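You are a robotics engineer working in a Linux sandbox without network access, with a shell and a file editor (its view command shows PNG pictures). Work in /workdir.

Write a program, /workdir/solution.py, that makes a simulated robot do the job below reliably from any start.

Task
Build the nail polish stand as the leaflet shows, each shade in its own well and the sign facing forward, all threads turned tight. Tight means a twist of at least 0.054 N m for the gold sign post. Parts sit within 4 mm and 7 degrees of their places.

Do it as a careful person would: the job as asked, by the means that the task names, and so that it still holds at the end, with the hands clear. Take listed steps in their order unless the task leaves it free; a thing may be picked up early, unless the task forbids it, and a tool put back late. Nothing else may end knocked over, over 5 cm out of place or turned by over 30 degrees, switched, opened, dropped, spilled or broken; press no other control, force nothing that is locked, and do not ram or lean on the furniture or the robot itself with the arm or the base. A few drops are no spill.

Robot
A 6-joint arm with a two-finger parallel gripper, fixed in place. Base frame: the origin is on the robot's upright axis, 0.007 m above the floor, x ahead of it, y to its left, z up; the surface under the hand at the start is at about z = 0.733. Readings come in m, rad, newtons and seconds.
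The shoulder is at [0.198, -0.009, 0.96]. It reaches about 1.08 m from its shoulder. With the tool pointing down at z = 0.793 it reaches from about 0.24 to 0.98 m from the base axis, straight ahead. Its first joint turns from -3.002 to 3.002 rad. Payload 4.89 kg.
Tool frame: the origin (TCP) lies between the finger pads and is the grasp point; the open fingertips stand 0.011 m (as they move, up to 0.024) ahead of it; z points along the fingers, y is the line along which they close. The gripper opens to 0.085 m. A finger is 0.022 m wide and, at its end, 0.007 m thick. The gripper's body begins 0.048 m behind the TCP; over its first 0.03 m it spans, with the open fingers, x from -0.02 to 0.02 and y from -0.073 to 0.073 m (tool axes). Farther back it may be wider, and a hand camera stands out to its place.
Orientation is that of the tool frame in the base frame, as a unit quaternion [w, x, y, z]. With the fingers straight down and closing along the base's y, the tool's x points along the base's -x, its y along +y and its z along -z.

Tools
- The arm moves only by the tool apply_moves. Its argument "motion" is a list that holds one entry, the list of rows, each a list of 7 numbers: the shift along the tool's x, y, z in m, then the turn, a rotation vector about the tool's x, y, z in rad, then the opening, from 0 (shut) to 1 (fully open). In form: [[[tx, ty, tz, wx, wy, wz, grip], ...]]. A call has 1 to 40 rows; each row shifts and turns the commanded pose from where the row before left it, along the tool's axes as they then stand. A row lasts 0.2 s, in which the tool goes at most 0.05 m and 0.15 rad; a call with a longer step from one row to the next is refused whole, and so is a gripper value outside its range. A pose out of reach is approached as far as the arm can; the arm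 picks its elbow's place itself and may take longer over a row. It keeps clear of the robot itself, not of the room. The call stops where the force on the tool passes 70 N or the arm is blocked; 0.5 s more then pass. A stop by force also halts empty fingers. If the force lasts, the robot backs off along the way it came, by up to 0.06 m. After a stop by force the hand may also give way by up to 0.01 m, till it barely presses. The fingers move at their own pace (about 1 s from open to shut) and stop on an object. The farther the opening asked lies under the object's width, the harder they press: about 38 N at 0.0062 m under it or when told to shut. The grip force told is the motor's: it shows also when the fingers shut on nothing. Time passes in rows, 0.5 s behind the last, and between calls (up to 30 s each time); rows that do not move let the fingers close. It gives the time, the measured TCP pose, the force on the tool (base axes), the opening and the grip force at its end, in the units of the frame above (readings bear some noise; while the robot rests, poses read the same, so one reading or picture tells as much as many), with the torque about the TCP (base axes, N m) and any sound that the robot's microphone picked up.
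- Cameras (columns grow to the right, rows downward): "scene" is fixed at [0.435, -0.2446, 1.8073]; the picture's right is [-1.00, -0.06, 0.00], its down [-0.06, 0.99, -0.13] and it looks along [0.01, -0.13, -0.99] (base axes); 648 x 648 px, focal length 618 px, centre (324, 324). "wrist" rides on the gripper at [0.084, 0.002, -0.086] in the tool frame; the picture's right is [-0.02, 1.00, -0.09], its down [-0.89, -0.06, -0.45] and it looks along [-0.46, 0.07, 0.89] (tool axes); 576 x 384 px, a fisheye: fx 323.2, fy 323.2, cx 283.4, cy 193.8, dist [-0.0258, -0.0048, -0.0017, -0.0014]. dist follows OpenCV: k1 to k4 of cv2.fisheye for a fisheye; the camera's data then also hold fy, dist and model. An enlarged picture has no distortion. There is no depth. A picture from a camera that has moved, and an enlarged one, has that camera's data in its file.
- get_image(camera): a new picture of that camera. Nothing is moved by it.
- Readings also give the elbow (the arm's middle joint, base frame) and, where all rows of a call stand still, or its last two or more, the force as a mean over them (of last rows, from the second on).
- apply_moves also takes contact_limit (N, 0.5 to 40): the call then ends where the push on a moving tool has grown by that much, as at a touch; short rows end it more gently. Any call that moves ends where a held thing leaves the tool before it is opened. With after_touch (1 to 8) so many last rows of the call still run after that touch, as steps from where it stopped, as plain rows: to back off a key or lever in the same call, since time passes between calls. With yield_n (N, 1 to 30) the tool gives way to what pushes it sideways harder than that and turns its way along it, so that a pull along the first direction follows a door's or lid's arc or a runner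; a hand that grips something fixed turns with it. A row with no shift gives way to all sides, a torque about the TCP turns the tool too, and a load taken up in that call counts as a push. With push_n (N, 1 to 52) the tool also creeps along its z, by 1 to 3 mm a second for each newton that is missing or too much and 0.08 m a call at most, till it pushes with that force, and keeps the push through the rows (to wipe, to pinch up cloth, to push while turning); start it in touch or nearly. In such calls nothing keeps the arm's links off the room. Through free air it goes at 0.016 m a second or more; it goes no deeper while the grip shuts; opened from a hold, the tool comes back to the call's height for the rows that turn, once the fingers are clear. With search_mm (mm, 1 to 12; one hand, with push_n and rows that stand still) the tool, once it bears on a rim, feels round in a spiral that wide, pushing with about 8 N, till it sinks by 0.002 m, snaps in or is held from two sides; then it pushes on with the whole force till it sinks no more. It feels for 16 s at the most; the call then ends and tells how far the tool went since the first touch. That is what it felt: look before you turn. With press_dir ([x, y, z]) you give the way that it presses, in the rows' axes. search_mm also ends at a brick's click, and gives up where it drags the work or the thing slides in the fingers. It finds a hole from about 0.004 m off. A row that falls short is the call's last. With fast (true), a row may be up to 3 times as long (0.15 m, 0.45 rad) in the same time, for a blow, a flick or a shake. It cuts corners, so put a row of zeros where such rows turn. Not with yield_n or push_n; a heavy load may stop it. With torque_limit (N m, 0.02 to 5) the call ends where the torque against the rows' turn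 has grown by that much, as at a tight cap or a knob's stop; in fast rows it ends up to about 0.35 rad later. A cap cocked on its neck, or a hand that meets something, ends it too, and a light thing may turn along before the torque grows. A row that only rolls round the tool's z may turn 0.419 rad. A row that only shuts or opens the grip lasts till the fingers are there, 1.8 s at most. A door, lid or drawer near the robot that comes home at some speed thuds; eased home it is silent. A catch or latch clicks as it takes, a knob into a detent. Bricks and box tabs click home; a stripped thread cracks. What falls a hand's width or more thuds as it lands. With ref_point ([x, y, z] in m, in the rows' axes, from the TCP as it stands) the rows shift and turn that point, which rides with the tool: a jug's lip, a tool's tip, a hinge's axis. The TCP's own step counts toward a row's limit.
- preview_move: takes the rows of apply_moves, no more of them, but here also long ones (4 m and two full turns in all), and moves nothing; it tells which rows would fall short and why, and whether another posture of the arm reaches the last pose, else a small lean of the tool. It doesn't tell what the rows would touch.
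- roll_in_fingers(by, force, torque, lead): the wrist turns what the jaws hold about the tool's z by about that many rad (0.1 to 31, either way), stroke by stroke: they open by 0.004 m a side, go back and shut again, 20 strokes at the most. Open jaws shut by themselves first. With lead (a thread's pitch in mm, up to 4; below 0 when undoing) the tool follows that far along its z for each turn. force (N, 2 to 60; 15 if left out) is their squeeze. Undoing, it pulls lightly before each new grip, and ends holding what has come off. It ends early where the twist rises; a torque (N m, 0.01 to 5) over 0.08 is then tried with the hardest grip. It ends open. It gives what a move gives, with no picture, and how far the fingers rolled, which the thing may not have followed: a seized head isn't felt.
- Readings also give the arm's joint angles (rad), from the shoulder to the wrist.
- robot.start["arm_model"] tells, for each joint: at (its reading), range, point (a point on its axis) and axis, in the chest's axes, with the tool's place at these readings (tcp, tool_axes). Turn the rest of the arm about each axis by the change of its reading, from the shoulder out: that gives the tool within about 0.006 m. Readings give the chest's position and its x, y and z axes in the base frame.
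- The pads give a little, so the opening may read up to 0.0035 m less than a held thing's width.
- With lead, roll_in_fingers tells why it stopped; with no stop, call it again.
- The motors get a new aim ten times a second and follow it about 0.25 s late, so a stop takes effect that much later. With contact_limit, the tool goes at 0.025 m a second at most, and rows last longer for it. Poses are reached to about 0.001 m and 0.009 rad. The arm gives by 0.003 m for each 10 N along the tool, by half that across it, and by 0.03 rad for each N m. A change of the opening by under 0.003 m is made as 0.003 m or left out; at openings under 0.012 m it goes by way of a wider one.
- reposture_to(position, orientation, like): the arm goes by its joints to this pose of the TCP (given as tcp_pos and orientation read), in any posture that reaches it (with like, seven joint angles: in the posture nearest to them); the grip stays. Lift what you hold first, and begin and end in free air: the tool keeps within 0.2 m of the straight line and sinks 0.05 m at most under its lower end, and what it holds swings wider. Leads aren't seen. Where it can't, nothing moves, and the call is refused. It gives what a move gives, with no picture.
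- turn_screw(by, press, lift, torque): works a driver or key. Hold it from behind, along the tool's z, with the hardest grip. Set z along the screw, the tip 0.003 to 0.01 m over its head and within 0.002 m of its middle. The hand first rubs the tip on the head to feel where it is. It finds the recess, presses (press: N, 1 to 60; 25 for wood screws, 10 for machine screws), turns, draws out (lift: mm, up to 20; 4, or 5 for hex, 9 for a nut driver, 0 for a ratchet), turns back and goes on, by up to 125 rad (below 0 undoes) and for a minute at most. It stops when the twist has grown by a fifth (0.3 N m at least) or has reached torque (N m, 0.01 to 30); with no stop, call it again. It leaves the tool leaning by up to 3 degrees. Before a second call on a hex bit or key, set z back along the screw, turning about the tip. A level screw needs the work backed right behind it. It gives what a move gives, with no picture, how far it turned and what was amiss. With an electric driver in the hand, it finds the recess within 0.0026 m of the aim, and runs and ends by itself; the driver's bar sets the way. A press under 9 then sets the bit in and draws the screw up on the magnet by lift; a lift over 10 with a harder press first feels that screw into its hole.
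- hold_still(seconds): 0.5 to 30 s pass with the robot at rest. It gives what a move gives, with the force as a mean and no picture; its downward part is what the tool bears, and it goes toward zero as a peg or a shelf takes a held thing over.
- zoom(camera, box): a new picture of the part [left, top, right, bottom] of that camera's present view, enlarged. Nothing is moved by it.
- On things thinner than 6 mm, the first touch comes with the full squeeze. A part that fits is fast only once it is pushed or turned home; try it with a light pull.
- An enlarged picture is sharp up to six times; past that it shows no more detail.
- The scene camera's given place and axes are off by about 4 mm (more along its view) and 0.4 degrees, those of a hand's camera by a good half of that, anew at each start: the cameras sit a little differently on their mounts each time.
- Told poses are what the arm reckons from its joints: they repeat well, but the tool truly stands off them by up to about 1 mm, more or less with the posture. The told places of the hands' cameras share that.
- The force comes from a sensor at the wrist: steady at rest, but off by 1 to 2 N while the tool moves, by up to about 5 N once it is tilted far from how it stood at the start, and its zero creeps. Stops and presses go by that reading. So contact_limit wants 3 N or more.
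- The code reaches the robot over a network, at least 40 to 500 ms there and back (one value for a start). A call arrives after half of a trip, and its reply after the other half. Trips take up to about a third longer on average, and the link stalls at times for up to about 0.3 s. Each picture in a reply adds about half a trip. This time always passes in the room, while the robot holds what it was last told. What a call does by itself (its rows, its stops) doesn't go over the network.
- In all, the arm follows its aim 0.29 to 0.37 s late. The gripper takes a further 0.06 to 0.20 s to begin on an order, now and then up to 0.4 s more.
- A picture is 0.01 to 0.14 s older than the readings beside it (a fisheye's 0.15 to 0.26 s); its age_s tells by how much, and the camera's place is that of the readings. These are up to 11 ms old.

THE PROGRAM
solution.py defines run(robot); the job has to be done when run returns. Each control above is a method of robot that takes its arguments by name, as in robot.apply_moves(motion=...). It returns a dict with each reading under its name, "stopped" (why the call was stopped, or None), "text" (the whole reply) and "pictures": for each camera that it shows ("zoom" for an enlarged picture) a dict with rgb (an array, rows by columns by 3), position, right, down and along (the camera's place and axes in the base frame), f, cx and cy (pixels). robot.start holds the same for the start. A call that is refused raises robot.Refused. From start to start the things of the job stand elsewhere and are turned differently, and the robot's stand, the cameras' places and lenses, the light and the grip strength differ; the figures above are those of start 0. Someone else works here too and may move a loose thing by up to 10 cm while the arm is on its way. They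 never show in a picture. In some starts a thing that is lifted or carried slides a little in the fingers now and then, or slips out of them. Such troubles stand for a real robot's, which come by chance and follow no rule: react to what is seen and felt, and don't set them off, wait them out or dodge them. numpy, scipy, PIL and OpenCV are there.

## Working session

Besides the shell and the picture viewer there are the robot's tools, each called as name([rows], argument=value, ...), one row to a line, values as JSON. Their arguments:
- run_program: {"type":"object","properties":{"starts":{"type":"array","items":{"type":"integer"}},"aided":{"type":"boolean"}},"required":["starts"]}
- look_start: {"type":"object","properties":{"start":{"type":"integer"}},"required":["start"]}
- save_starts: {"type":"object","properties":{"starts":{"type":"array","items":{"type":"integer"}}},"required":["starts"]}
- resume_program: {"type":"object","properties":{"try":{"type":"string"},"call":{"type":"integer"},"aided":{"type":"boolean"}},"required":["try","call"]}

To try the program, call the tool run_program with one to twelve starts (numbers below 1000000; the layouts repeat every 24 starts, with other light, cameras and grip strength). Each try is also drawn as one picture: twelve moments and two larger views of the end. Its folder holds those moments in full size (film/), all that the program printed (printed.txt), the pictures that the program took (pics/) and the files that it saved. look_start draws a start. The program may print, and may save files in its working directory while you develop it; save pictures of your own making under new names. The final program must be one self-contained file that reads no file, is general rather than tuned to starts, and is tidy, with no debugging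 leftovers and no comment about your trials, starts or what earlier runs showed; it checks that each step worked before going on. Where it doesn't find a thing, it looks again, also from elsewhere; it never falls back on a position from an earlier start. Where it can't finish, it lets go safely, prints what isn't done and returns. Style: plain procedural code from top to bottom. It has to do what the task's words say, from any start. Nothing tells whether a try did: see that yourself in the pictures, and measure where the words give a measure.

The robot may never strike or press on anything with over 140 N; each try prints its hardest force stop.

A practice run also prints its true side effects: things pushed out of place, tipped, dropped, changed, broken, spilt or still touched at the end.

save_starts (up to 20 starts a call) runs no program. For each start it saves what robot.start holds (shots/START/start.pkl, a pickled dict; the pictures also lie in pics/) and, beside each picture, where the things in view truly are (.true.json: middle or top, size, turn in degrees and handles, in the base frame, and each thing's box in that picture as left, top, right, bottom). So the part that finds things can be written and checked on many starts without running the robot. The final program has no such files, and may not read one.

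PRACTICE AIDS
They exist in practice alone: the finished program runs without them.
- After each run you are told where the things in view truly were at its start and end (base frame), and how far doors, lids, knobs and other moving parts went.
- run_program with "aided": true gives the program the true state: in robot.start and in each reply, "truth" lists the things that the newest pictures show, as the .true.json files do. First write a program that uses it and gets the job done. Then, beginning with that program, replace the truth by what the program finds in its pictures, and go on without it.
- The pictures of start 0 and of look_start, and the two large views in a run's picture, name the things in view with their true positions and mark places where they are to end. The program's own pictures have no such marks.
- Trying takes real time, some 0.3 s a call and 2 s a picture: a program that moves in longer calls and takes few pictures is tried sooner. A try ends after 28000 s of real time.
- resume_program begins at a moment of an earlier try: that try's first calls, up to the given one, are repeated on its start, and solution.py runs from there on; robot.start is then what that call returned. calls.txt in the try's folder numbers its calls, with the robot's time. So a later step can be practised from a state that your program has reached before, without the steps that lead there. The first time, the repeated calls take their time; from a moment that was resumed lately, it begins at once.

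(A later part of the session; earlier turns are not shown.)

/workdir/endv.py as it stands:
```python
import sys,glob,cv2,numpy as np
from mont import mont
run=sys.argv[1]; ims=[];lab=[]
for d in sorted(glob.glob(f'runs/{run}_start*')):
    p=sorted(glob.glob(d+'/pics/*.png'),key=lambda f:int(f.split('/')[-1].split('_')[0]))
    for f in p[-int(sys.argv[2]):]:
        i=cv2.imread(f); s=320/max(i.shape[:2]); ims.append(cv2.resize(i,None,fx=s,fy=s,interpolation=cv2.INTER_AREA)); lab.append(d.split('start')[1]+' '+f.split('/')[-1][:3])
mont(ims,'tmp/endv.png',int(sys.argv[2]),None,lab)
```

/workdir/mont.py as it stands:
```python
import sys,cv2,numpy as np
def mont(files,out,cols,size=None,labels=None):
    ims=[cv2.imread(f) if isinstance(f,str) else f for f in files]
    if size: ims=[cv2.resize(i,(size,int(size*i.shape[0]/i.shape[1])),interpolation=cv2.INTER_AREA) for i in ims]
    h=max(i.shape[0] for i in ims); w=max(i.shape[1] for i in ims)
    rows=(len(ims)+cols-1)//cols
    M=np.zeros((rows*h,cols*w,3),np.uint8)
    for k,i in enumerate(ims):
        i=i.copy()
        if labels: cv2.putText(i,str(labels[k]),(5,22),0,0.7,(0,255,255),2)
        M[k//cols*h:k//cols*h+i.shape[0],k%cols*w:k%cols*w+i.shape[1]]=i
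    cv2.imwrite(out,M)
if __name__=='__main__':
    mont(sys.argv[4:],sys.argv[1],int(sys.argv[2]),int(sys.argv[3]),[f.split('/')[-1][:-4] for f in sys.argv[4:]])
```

View /workdir/tmp/m.png

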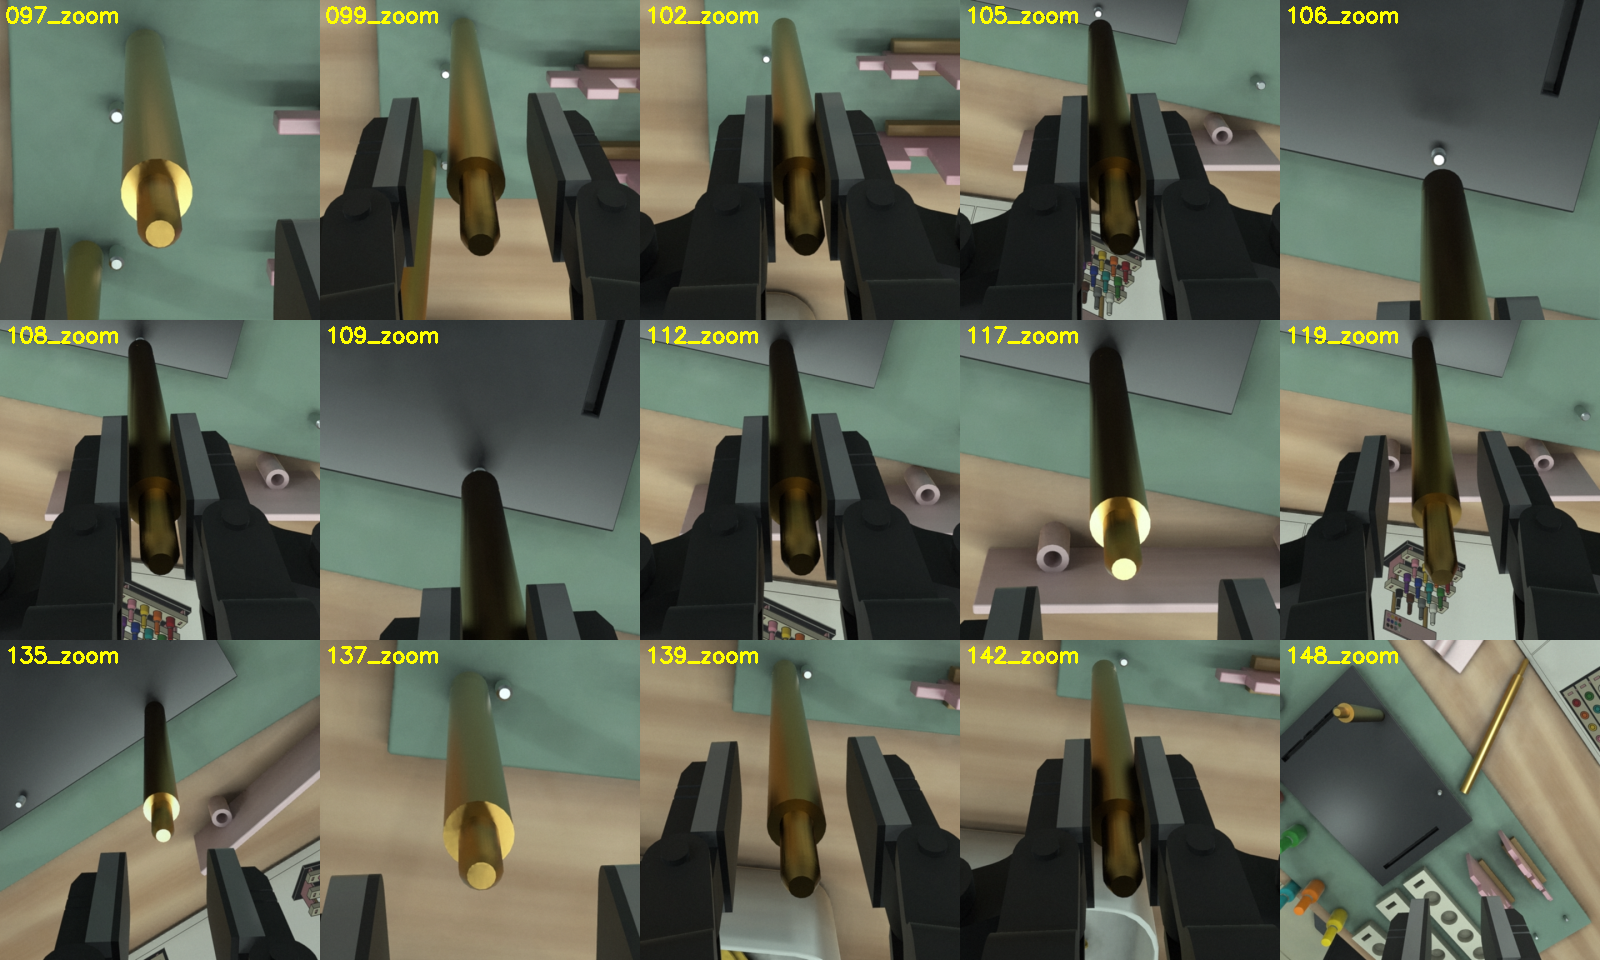

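View /workdir/tmp/endv.png

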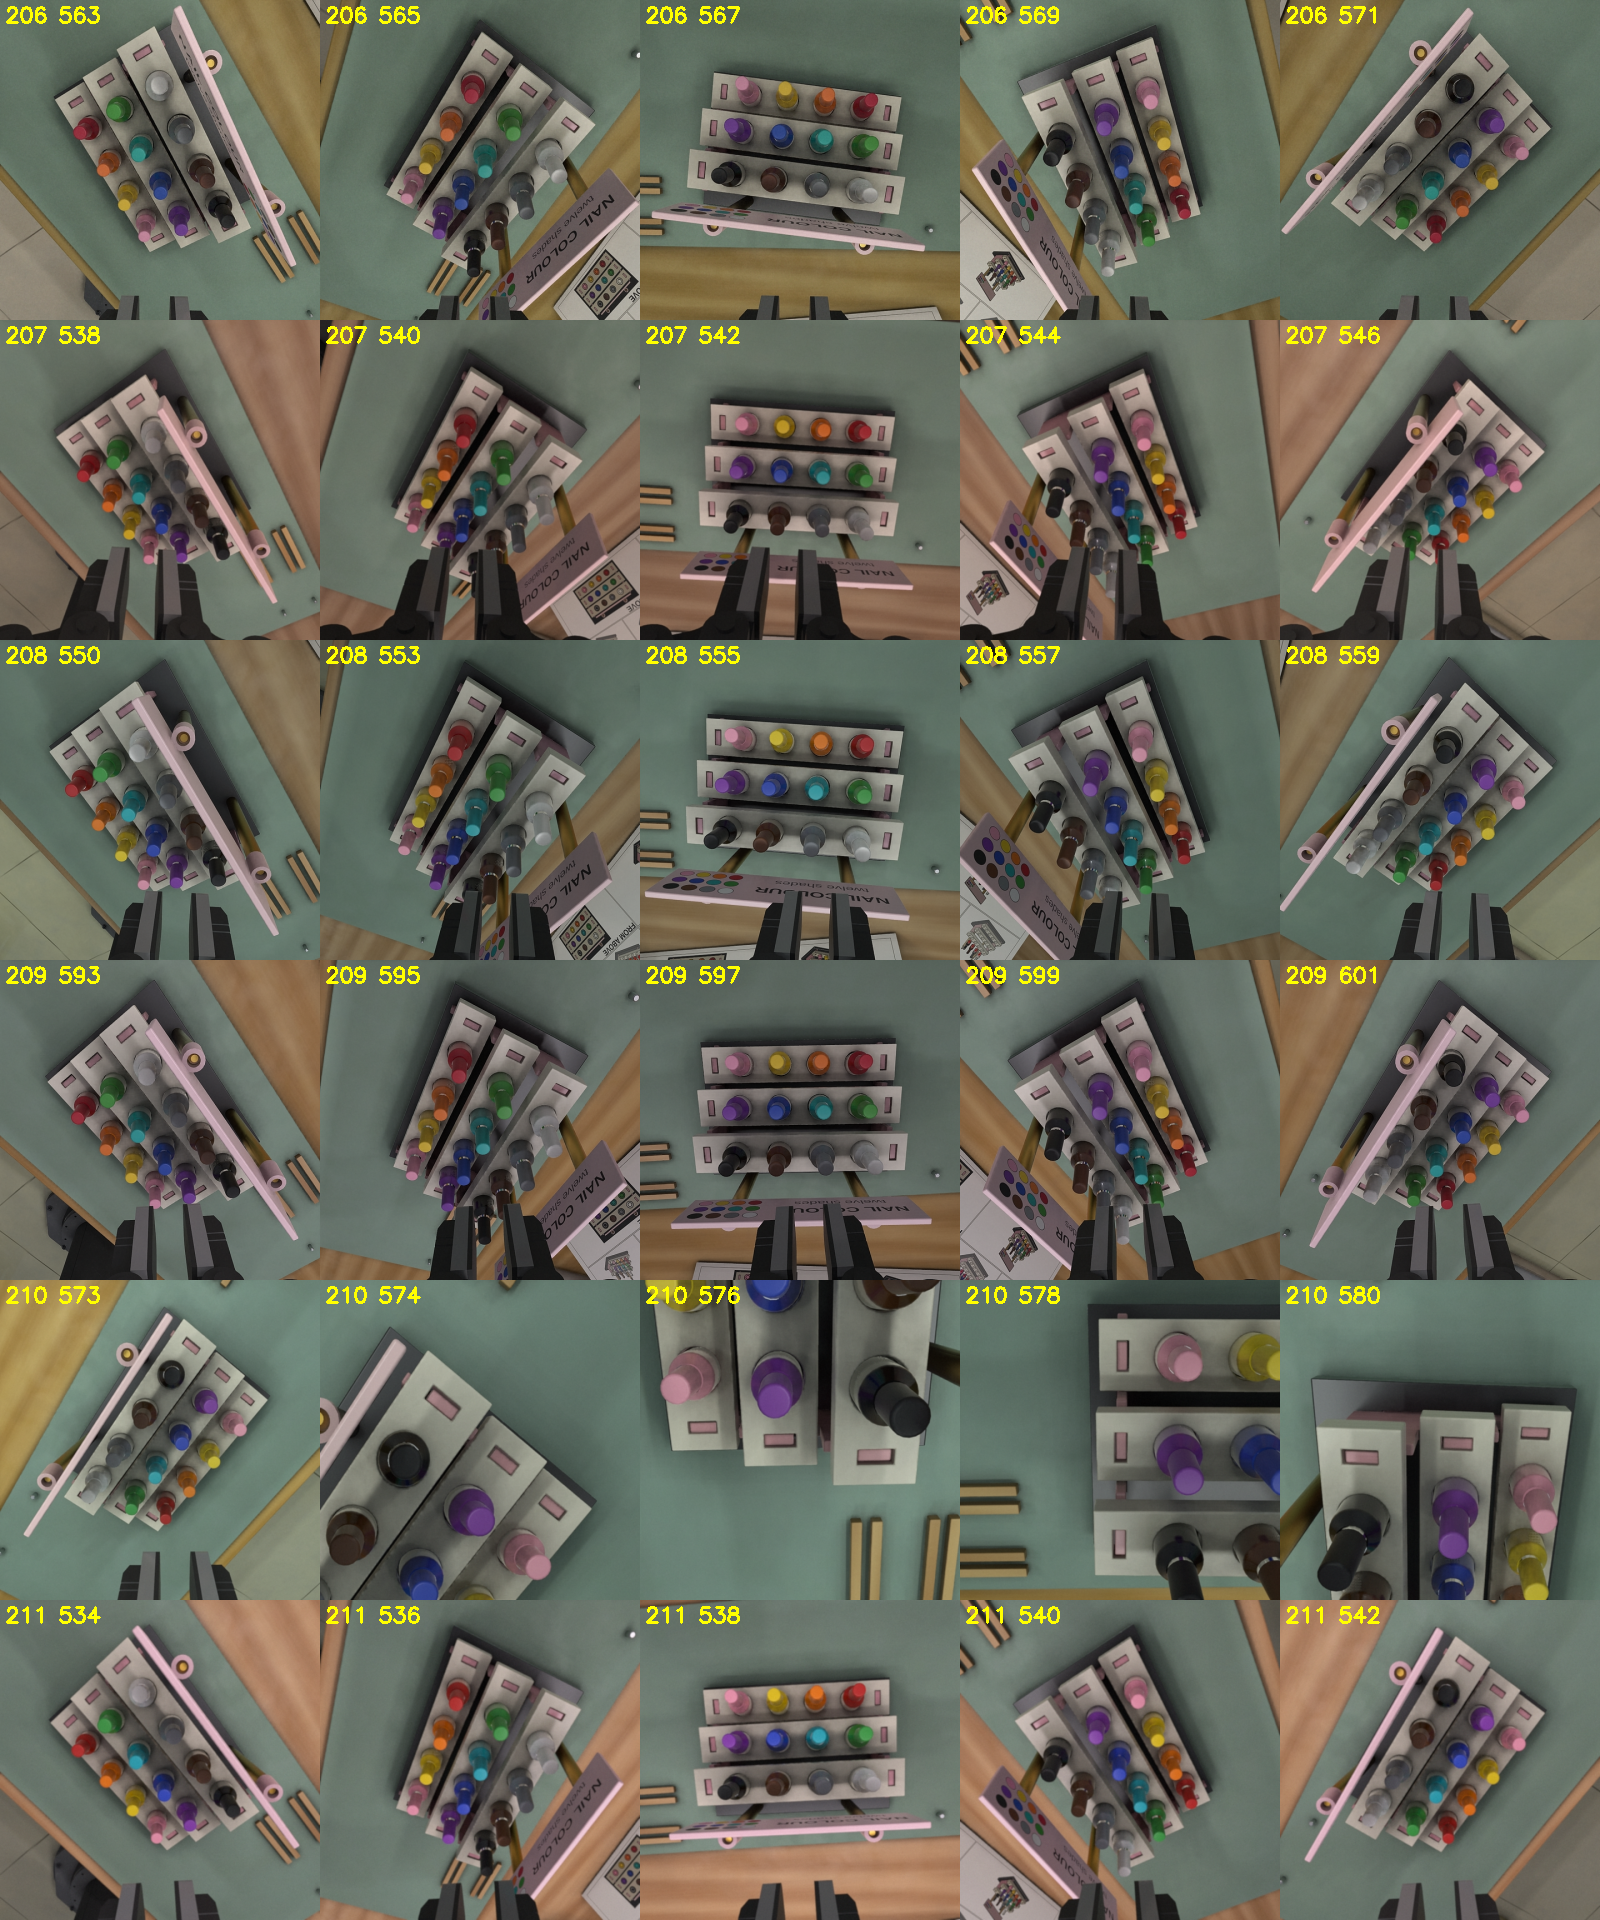

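```bash
cd /workdir
grep -n -i "leaflet" solution.py | head -30; sed -n 1,140p solution.py
```

```text
1:"""Build the nail polish stand shown on the leaflet.
402:def leaflet_shape(k):
403:    """The propped up leaflet: x along its foot and y up its page, from under its view from above."""
483:    makers = dict(mat=mat_shape, leaflet=leaflet_shape, plate=plate_shape, post=post_shape,
1034:    """The shades in the leaflet's view from above, row by row from the front left.
1217:def place_leaflet(view, corners):
1218:    """Work out from the corners of its view from above where the leaflet stands.
1228:    BENCH["parts"].append(dict(kind="leaflet", state="fixed", pose=BENCH["back"] @ pose(axes=turn([slope, 0, 0]))))
1231:def read_leaflet():
1232:    """The shades as the leaflet orders them, row by row from the front left."""
1241:                    place_leaflet(view, corners)
1243:    raise RuntimeError("the leaflet could not be read")
1444:    others = bodies(parts_of("leaflet", *STOCK), part)
1449:    # Other people's things stand at the back of the table, in line with the leaflet.
1826:    """The leaflet's steps: which part goes where on the plate, its feet, and how deep they go in."""
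1950:    """Do one step of the leaflet, starting over where a part was moved or has slipped; returns the part."""
2025:        order = read_leaflet()
"""Build the nail polish stand shown on the leaflet.

The hand camera is calibrated on the base plate, every part is found by fitting
its shape to pictures, and each one is then picked, measured in the fingers,
fitted by touch and checked. Poses are 4 x 4 matrices in the robot's base frame.
"""
from functools import lru_cache
from itertools import product

import cv2
import numpy as np
from numpy.linalg import inv as inverse
from scipy import ndimage
from scipy.linalg import eigvalsh
from scipy.optimize import linear_sum_assignment
from scipy.spatial.transform import Rotation

MM = 0.001
UP = np.array([0.0, 0.0, 1.0])
JAW = 0.085
SURFACE = 0.733
STRETCH = 0.99
TIGHT = 0.054

# What the program knows of the robot and of the bench; filled in by run().
ARM = {}
BENCH = {}


# -------------------------------------------------------------------- geometry

def turn(vector):
    return Rotation.from_rotvec(vector).as_matrix()


def turn_vector(matrix):
    return Rotation.from_matrix(matrix).as_rotvec()


def pose(position=(0, 0, 0), axes=np.eye(3)):
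    result = np.eye(4)
    result[:3, :3] = axes
    result[:3, 3] = position
    return result


def level_pose(position, yaw):
    return pose(position, turn(UP * yaw))


def carry(frame, points):
    """Points given in a frame, expressed in that frame's parent."""
    return np.asarray(points, float) @ frame[:3, :3].T + frame[:3, 3]


def shifted(frame, shift):
    return pose(frame[:3, 3] + shift, frame[:3, :3])


def unit(vectors):
    vectors = np.asarray(vectors, float)
    return vectors / (np.linalg.norm(vectors, axis=-1, keepdims=True) + 1e-12)


def length(vector):
    return float(np.linalg.norm(vector))


def heading(vector):
    return float(np.arctan2(vector[1], vector[0]))


def wrap(angle):
    return (angle + np.pi) % (2 * np.pi) - np.pi


def swing(start, end):
    """Rotation vector of the shortest turn from one direction to another."""
    axis = np.cross(start, end)
    return unit(axis) * np.arctan2(length(axis), np.dot(start, end))


def hand_axes(yaw, pitch=0.0):
    """Fingers down and the camera looking toward yaw; pitch lowers its gaze."""
    return turn(UP * yaw) @ np.diag([-1.0, 1.0, -1.0]) @ turn([0, pitch, 0])


# ---------------------------------------------------------------------- motion

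def note(reply):
    """Keep the newest readings."""
    w, x, y, z = reply["orientation"]
    ARM["reply"] = reply
    ARM["tool"] = pose(reply["tcp_pos"], Rotation.from_quat([x, y, z, w]).as_matrix())
    ARM["width"] = reply["grip_width"]
    return reply


def wake(robot):
    """Take the arm's dimensions and first readings."""
    model = robot.start["arm_model"]
    point, across = np.array(model["point"]), np.array(model["axis"][1])
    ARM.update(
        robot=robot,
        root=np.array(robot.start["chest position"]) + point[0],
        upper=length(np.cross(point[3] - point[1], across)),
        fore=length(np.cross(point[4] - point[3], across)),
        offset=float((point[6] - point[0]) @ across),
        wrist=abs((point[6] - point[5]) @ model["axis"][5]),
        hand=abs((model["tcp"] - point[5]) @ model["axis"][6]),
        fisheye=robot.start["pictures"]["wrist"], lens=np.eye(4), mounts=[], held=None, span=0.0)
    note(robot.start)
    ARM.update(aim=ARM["tool"], trust=0, grip=min(1.0, ARM["width"] / JAW))
    learn_mount(ARM["fisheye"])


def posture(tool):
    """First and last joint angle, stretch of the arm and its joints' places for a tool pose."""
    along = tool[:3, 2]
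    wrist = tool[:3, 3] - ARM["hand"] * along
    radius = length((wrist - ARM["root"])[:2])
    waist = heading(wrist - ARM["root"]) - np.arcsin(min(1.0, ARM["offset"] / radius))
    across = np.array([-np.sin(waist), np.cos(waist), 0.0])
    back = unit(np.cross(across, along))
    knuckle = wrist + ARM["wrist"] * back
    chord = knuckle - ARM["offset"] * across - ARM["root"]
    share = 0.5 + (ARM["upper"] ** 2 - ARM["fore"] ** 2) / (2 * chord @ chord)
    bend = np.sqrt(max(0.0, ARM["upper"] ** 2 - share ** 2 * chord @ chord))
    elbow = ARM["root"] + share * chord + bend * np.cross(unit(chord), across)
    roll = np.arctan2(tool[:3, 0] @ np.cross(along, back), tool[:3, 0] @ back)
    return dict(waist=waist, roll=roll, winding=waist - roll, radius=radius, skew=abs(across @ along),
                stretch=length(chord) / (ARM["upper"] + ARM["fore"]),
                places=np.array([wrist, knuckle, ARM["root"] + chord, elbow]))


def reachable(tool):
    """Whether the arm can take a pose with room to spare, clear of its own camera mast."""
    joints = posture(tool)
    mast = -1.89 if joints["radius"] > 0.47 else -1.83 if joints["places"][0, 2] < 1.35 else -1.45
    return (0.25 < joints["stretch"] < STRETCH and joints["radius"] > 0.27 and joints["waist"] > mast
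```

run_program(starts=[212,213,214,215,216,217])

```text
start 212: the program ran to its end; ended at 1264 s after 500 calls; force stops 0; side effects: none; picture: runs/041_start212/film.png
truly, at the start (base frame, m): pink stepped side middle [0.156, -0.524, 0.8], turned -87.0 degrees; pink stepped side middle [0.159, -0.58, 0.8], turned -87.0 degrees; cream bottle rail middle [0.099, -0.324, 0.759], turned -178.0 degrees; cream bottle rail middle [0.113, -0.394, 0.759], turned 1.0 degrees; cream bottle rail middle [0.107, -0.468, 0.759], turned 9.0 degrees; red nail polish middle [0.293, -0.347, 0.785], turned -125.0 degrees; orange nail polish middle [0.686, -0.424, 0.785], turned 95.0 degrees; yellow nail polish middle [0.641, -0.336, 0.785], turned 107.0 degrees; pink nail polish middle [0.418, -0.344, 0.785], turned 130.0 degrees; green nail polish middle [0.744, -0.503, 0.785], turned -105.0 degrees; teal nail polish middle [0.354, -0.32, 0.785], turned -48.0 degrees; blue nail polish middle [0.288, -0.31, 0.785], turned 52.0 degrees; purple nail polish middle [0.585, -0.504, 0.785], turned -112.0 degrees; white nail polish middle [0.575, -0.321, 0.785], turned -18.0 degrees; grey nail polish middle [0.583, -0.279, 0.785], turned 131.0 degrees; brown nail polish middle [0.711, -0.351, 0.785], turned 143.0 degrees
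truly, at the end (base frame, m): pink stepped side middle [0.277, -0.461, 0.804], turned -177.0 degrees; pink stepped side middle [0.467, -0.453, 0.804], turned -178.0 degrees; cream bottle rail middle [0.374, -0.502, 0.848], turned -177.0 degrees; cream bottle rail middle [0.372, -0.457, 0.817], turned 2.0 degrees; cream bottle rail middle [0.37, -0.412, 0.786], turned 3.0 degrees; red nail polish middle [0.434, -0.409, 0.816], turned -132.0 degrees; orange nail polish middle [0.392, -0.411, 0.816], turned 92.0 degrees; yellow nail polish middle [0.349, -0.412, 0.816], turned 111.0 degrees; pink nail polish middle [0.306, -0.414, 0.816], turned 129.0 degrees; green nail polish middle [0.436, -0.455, 0.847], turned -114.0 degrees; teal nail polish middle [0.394, -0.457, 0.847], turned -55.0 degrees; blue nail polish middle [0.351, -0.459, 0.847], turned 48.0 degrees; purple nail polish middle [0.308, -0.46, 0.847], turned -159.0 degrees; white nail polish middle [0.438, -0.499, 0.879], turned -15.0 degrees; grey nail polish middle [0.396, -0.501, 0.879], turned 134.0 degrees; brown nail polish middle [0.353, -0.503, 0.879], turned 149.0 degrees
The stand is built.

start 213: the program ran to its end; ended at 1518 s after 526 calls; force stops 0; side effects: none; picture: runs/041_start213/film.png
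truly, at the start (base frame, m): pink stepped side middle [0.299, -0.537, 0.807], turned -87.0 degrees; pink stepped side middle [0.285, -0.613, 0.807], turned -85.0 degrees; cream bottle rail middle [0.245, -0.324, 0.765], turned -169.0 degrees; cream bottle rail middle [0.257, -0.405, 0.765], turned 1.0 degrees; cream bottle rail middle [0.24, -0.469, 0.765], turned 1.0 degrees; red nail polish middle [0.836, -0.492, 0.792], turned 175.0 degrees; orange nail polish middle [0.619, -0.335, 0.792], turned 128.0 degrees; yellow nail polish middle [0.764, -0.374, 0.792], turned -150.0 degrees; pink nail polish middle [0.672, -0.292, 0.792], turned 67.0 degrees; green nail polish middle [0.541, -0.339, 0.792], turned 8.0 degrees; teal nail polish middle [0.425, -0.313, 0.792], turned 125.0 degrees; blue nail polish middle [0.792, -0.511, 0.792], turned 65.0 degrees; purple nail polish middle [0.74, -0.312, 0.792], turned 1.0 degrees; white nail polish middle [0.567, -0.302, 0.792], turned 54.0 degrees; grey nail polish middle [0.713, -0.391, 0.792], turned 25.0 degrees; brown nail polish middle [0.791, -0.343, 0.792], turned 156.0 degrees
truly, at the end (base frame, m): pink stepped side middle [0.422, -0.466, 0.811], turned 180.0 degrees; pink stepped side middle [0.616, -0.468, 0.811], turned 180.0 degrees; cream bottle rail middle [0.52, -0.422, 0.792], turned 179.0 degrees; cream bottle rail middle [0.519, -0.467, 0.824], turned -1.0 degrees; cream bottle rail middle [0.518, -0.512, 0.856], turned -1.0 degrees; red nail polish middle [0.584, -0.422, 0.824], turned 125.0 degrees; orange nail polish middle [0.541, -0.422, 0.824], turned 120.0 degrees; yellow nail polish middle [0.498, -0.422, 0.824], turned -151.0 degrees; pink nail polish middle [0.455, -0.421, 0.824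], turned 65.0 degrees; green nail polish middle [0.584, -0.467, 0.855], turned -2.0 degrees; teal nail polish middle [0.541, -0.466, 0.855], turned 123.0 degrees; blue nail polish middle [0.497, -0.466, 0.855], turned 79.0 degrees; purple nail polish middle [0.454, -0.466, 0.855], turned -9.0 degrees; white nail polish middle [0.584, -0.513, 0.887], turned 55.0 degrees; grey nail polish middle [0.54, -0.512, 0.887], turned 18.0 degrees; brown nail polish middle [0.497, -0.512, 0.887], turned 152.0 degrees
The stand is built.

start 214: the program ran to its end; ended at 1326 s after 505 calls; force stops 0; side effects: none; picture: runs/041_start214/film.png
truly, at the start (base frame, m): pink stepped side middle [0.314, -0.513, 0.795], turned -90.0 degrees; pink stepped side middle [0.298, -0.586, 0.795], turned -87.0 degrees; cream bottle rail middle [0.263, -0.32, 0.753], turned -1.0 degrees; cream bottle rail middle [0.261, -0.383, 0.753], turned 0.0 degrees; cream bottle rail middle [0.258, -0.456, 0.753], turned 7.0 degrees; red nail polish middle [0.868, -0.286, 0.78], turned -160.0 degrees; orange nail polish middle [0.929, -0.305, 0.767], turned 59.0 degrees; yellow nail polish middle [0.697, -0.312, 0.78], turned -42.0 degrees; pink nail polish middle [0.682, -0.419, 0.78], turned -22.0 degrees; green nail polish middle [0.902, -0.367, 0.78], turned 86.0 degrees; teal nail polish middle [0.736, -0.495, 0.78], turned 165.0 degrees; blue nail polish middle [0.482, -0.31, 0.78], turned -75.0 degrees; purple nail polish middle [0.434, -0.35, 0.78], turned 97.0 degrees; white nail polish middle [0.615, -0.286, 0.78], turned -61.0 degrees; grey nail polish middle [0.927, -0.48, 0.767], turned 53.0 degrees; brown nail polish middle [0.762, -0.282, 0.78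], turned 170.0 degrees
truly, at the end (base frame, m): pink stepped side middle [0.437, -0.453, 0.799], turned 179.0 degrees; pink stepped side middle [0.628, -0.456, 0.799], turned 179.0 degrees; cream bottle rail middle [0.532, -0.499, 0.843], turned -1.0 degrees; cream bottle rail middle [0.532, -0.455, 0.812], turned -1.0 degrees; cream bottle rail middle [0.533, -0.41, 0.78], turned -1.0 degrees; red nail polish middle [0.597, -0.412, 0.811], turned -171.0 degrees; orange nail polish middle [0.554, -0.411, 0.811], turned -1.0 degrees; yellow nail polish middle [0.511, -0.41, 0.811], turned -52.0 degrees; pink nail polish middle [0.469, -0.409, 0.811], turned -23.0 degrees; green nail polish middle [0.597, -0.456, 0.842], turned 35.0 degrees; teal nail polish middle [0.554, -0.454, 0.842], turned 165.0 degrees; blue nail polish middle [0.511, -0.454, 0.842], turned -76.0 degrees; purple nail polish middle [0.468, -0.453, 0.842], turned 90.0 degrees; white nail polish middle [0.596, -0.5, 0.874], turned -60.0 degrees; grey nail polish middle [0.553, -0.5, 0.874], turned 49.0 degrees; brown nail polish middle [0.51, -0.499, 0.874], turned 166.0 degrees
The stand is built.

start 215: the program ran to its end; ended at 1370 s after 529 calls; force stops 0; side effects: none; picture: runs/041_start215/film.png
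truly, at the start (base frame, m): pink stepped side middle [0.208, -0.518, 0.793], turned -93.0 degrees; pink stepped side middle [0.205, -0.573, 0.793], turned -93.0 degrees; cream bottle rail middle [0.182, -0.32, 0.752], turned -2.0 degrees; cream bottle rail middle [0.152, -0.378, 0.752], turned -3.0 degrees; cream bottle rail middle [0.159, -0.454, 0.752], turned -2.0 degrees; red nail polish middle [0.786, -0.484, 0.779], turned -31.0 degrees; orange nail polish middle [0.551, -0.359, 0.779], turned -102.0 degrees; yellow nail polish middle [0.757, -0.413, 0.779], turned -72.0 degrees; pink nail polish middle [0.673, -0.293, 0.766], turned 92.0 degrees; green nail polish middle [0.362, -0.352, 0.779], turned 103.0 degrees; teal nail polish middle [0.505, -0.344, 0.779], turned -95.0 degrees; blue nail polish middle [0.645, -0.337, 0.779], turned -140.0 degrees; purple nail polish middle [0.565, -0.512, 0.779], turned 93.0 degrees; white nail polish middle [0.786, -0.569, 0.779], turned -123.0 degrees; grey nail polish middle [0.408, -0.315, 0.779], turned -90.0 degrees; brown nail polish middle [0.5, -0.284, 0.766], turned 144.0 degrees
truly, at the end (base frame, m): pink stepped side middle [0.519, -0.475, 0.797], turned 178.0 degrees; pink stepped side middle [0.333, -0.467, 0.797], turned 177.0 degrees; cream bottle rail middle [0.424, -0.516, 0.84], turned -3.0 degrees; cream bottle rail middle [0.425, -0.472, 0.81], turned -3.0 degrees; cream bottle rail middle [0.427, -0.427, 0.779], turned -3.0 degrees; red nail polish middle [0.49, -0.43, 0.809], turned -36.0 degrees; orange nail polish middle [0.448, -0.429, 0.809], turned -107.0 degrees; yellow nail polish middle [0.406, -0.426, 0.809], turned -78.0 degrees; pink nail polish middle [0.365, -0.425,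 0.809], turned 83.0 degrees; green nail polish middle [0.489, -0.475, 0.84], turned 98.0 degrees; teal nail polish middle [0.447, -0.473, 0.84], turned -113.0 degrees; blue nail polish middle [0.405, -0.47, 0.84], turned -142.0 degrees; purple nail polish middle [0.363, -0.469, 0.84], turned 172.0 degrees; white nail polish middle [0.487, -0.518, 0.87], turned -146.0 degrees; grey nail polish middle [0.444, -0.516, 0.87], turned -86.0 degrees; brown nail polish middle [0.402, -0.515, 0.87], turned 145.0 degrees
The stand is built.

start 216: the program ran to its end; ended at 1328 s after 497 calls; force stops 0; side effects: none; picture: runs/041_start216/film.png
truly, at the start (base frame, m): pink stepped side middle [0.247, -0.528, 0.796], turned -75.0 degrees; pink stepped side middle [0.273, -0.57, 0.796], turned -70.0 degrees; cream bottle rail middle [0.199, -0.35, 0.754], turned 19.0 degrees; cream bottle rail middle [0.207, -0.41, 0.754], turned 20.0 degrees; cream bottle rail middle [0.211, -0.472, 0.754], turned -161.0 degrees; red nail polish middle [0.396, -0.285, 0.781], turned -175.0 degrees; orange nail polish middle [0.845, -0.289, 0.769], turned 8.0 degrees; yellow nail polish middle [0.467, -0.251, 0.781], turned 84.0 degrees; pink nail polish middle [0.693, -0.288, 0.781], turned -172.0 degrees; green nail polish middle [0.847, -0.378, 0.781], turned -120.0 degrees; teal nail polish middle [0.508, -0.277, 0.781], turned 3.0 degrees; blue nail polish middle [0.814, -0.394, 0.781], turned 96.0 degrees; purple nail polish middle [0.338, -0.302, 0.781], turned -162.0 degrees; white nail polish middle [0.756, -0.383, 0.781], turned 161.0 degrees; grey nail polish middle [0.626, -0.214, 0.781], turned 138.0 degrees; brown nail polish middle [0.749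, -0.187, 0.781], turned -100.0 degrees
truly, at the end (base frame, m): pink stepped side middle [0.561, -0.396, 0.8], turned -164.0 degrees; pink stepped side middle [0.376, -0.448, 0.8], turned -164.0 degrees; cream bottle rail middle [0.481, -0.465, 0.844], turned 16.0 degrees; cream bottle rail middle [0.469, -0.422, 0.813], turned 16.0 degrees; cream bottle rail middle [0.456, -0.378, 0.782], turned -164.0 degrees; red nail polish middle [0.518, -0.36, 0.813], turned -175.0 degrees; orange nail polish middle [0.477, -0.373, 0.813], turned 1.0 degrees; yellow nail polish middle [0.436, -0.384, 0.813], turned 77.0 degrees; pink nail polish middle [0.395, -0.396, 0.813], turned -171.0 degrees; green nail polish middle [0.531, -0.404, 0.844], turned 166.0 degrees; teal nail polish middle [0.49, -0.416, 0.844], turned 3.0 degrees; blue nail polish middle [0.449, -0.427, 0.844], turned 88.0 degrees; purple nail polish middle [0.407, -0.439, 0.844], turned -165.0 degrees; white nail polish middle [0.543, -0.448, 0.875], turned 158.0 degrees; grey nail polish middle [0.502, -0.459, 0.875], turned 135.0 degrees; brown nail polish middle [0.461, -0.471, 0.875], turned -106.0 degrees
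The stand is built.

start 217: the program ran to its end; ended at 1483 s after 569 calls; force stops 0; side effects: none; picture: runs/041_start217/film.png
truly, at the start (base frame, m): pink stepped side middle [0.217, -0.574, 0.811], turned -97.0 degrees; pink stepped side middle [0.215, -0.607, 0.811], turned -106.0 degrees; cream bottle rail middle [0.212, -0.363, 0.771], turned 4.0 degrees; cream bottle rail middle [0.196, -0.44, 0.771], turned 177.0 degrees; cream bottle rail middle [0.167, -0.505, 0.771], turned -14.0 degrees; red nail polish middle [0.76, -0.525, 0.797], turned 54.0 degrees; orange nail polish middle [0.866, -0.666, 0.761], turned 95.0 degrees; yellow nail polish middle [0.488, -0.358, 0.784], turned -159.0 degrees; pink nail polish middle [0.711, -0.59, 0.797], turned 113.0 degrees; green nail polish middle [0.357, -0.395, 0.797], turned 10.0 degrees; teal nail polish middle [0.799, -0.469, 0.797], turned -169.0 degrees; blue nail polish middle [0.453, -0.45, 0.797], turned 5.0 degrees; purple nail polish middle [0.526, -0.407, 0.797], turned 80.0 degrees; white nail polish middle [0.374, -0.371, 0.797], turned -119.0 degrees; grey nail polish middle [0.576, -0.423, 0.797], turned 65.0 degrees; brown nail polish middle [0.671, -0.416, 0.797], turned -119.0 degrees
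truly, at the end (base frame, m): pink stepped side middle [0.53, -0.558, 0.815], turned 172.0 degrees; pink stepped side middle [0.346, -0.531, 0.815], turned 172.0 degrees; cream bottle rail middle [0.431, -0.587, 0.858], turned -8.0 degrees; cream bottle rail middle [0.444, -0.501, 0.797], turned 172.0 degrees; cream bottle rail middle [0.437, -0.545, 0.827], turned -8.0 degrees; red nail polish middle [0.505, -0.51, 0.827], turned 50.0 degrees; orange nail polish middle [0.464, -0.504, 0.827], turned -146.0 degrees; yellow nail polish middle [0.423, -0.498, 0.827], turned -155.0 degrees; pink nail polish middle [0.382, -0.492, 0.827], turned 102.0 degrees; green nail polish middle [0.5, -0.554, 0.857], turned 10.0 degrees; teal nail polish middle [0.457, -0.548, 0.857], turned -174.0 degrees; blue nail polish middle [0.416, -0.542, 0.857], turned 1.0 degrees; purple nail polish middle [0.375, -0.536, 0.857], turned 79.0 degrees; white nail polish middle [0.493, -0.596, 0.888], turned -108.0 degrees; grey nail polish middle [0.452, -0.59, 0.888], turned 59.0 degrees; brown nail polish middle [0.41, -0.585, 0.888], turned -126.0 degrees
The stand is built.
```

```bash
cd /workdir
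python3 endv.py 041 5
```

```text
(no output)
```

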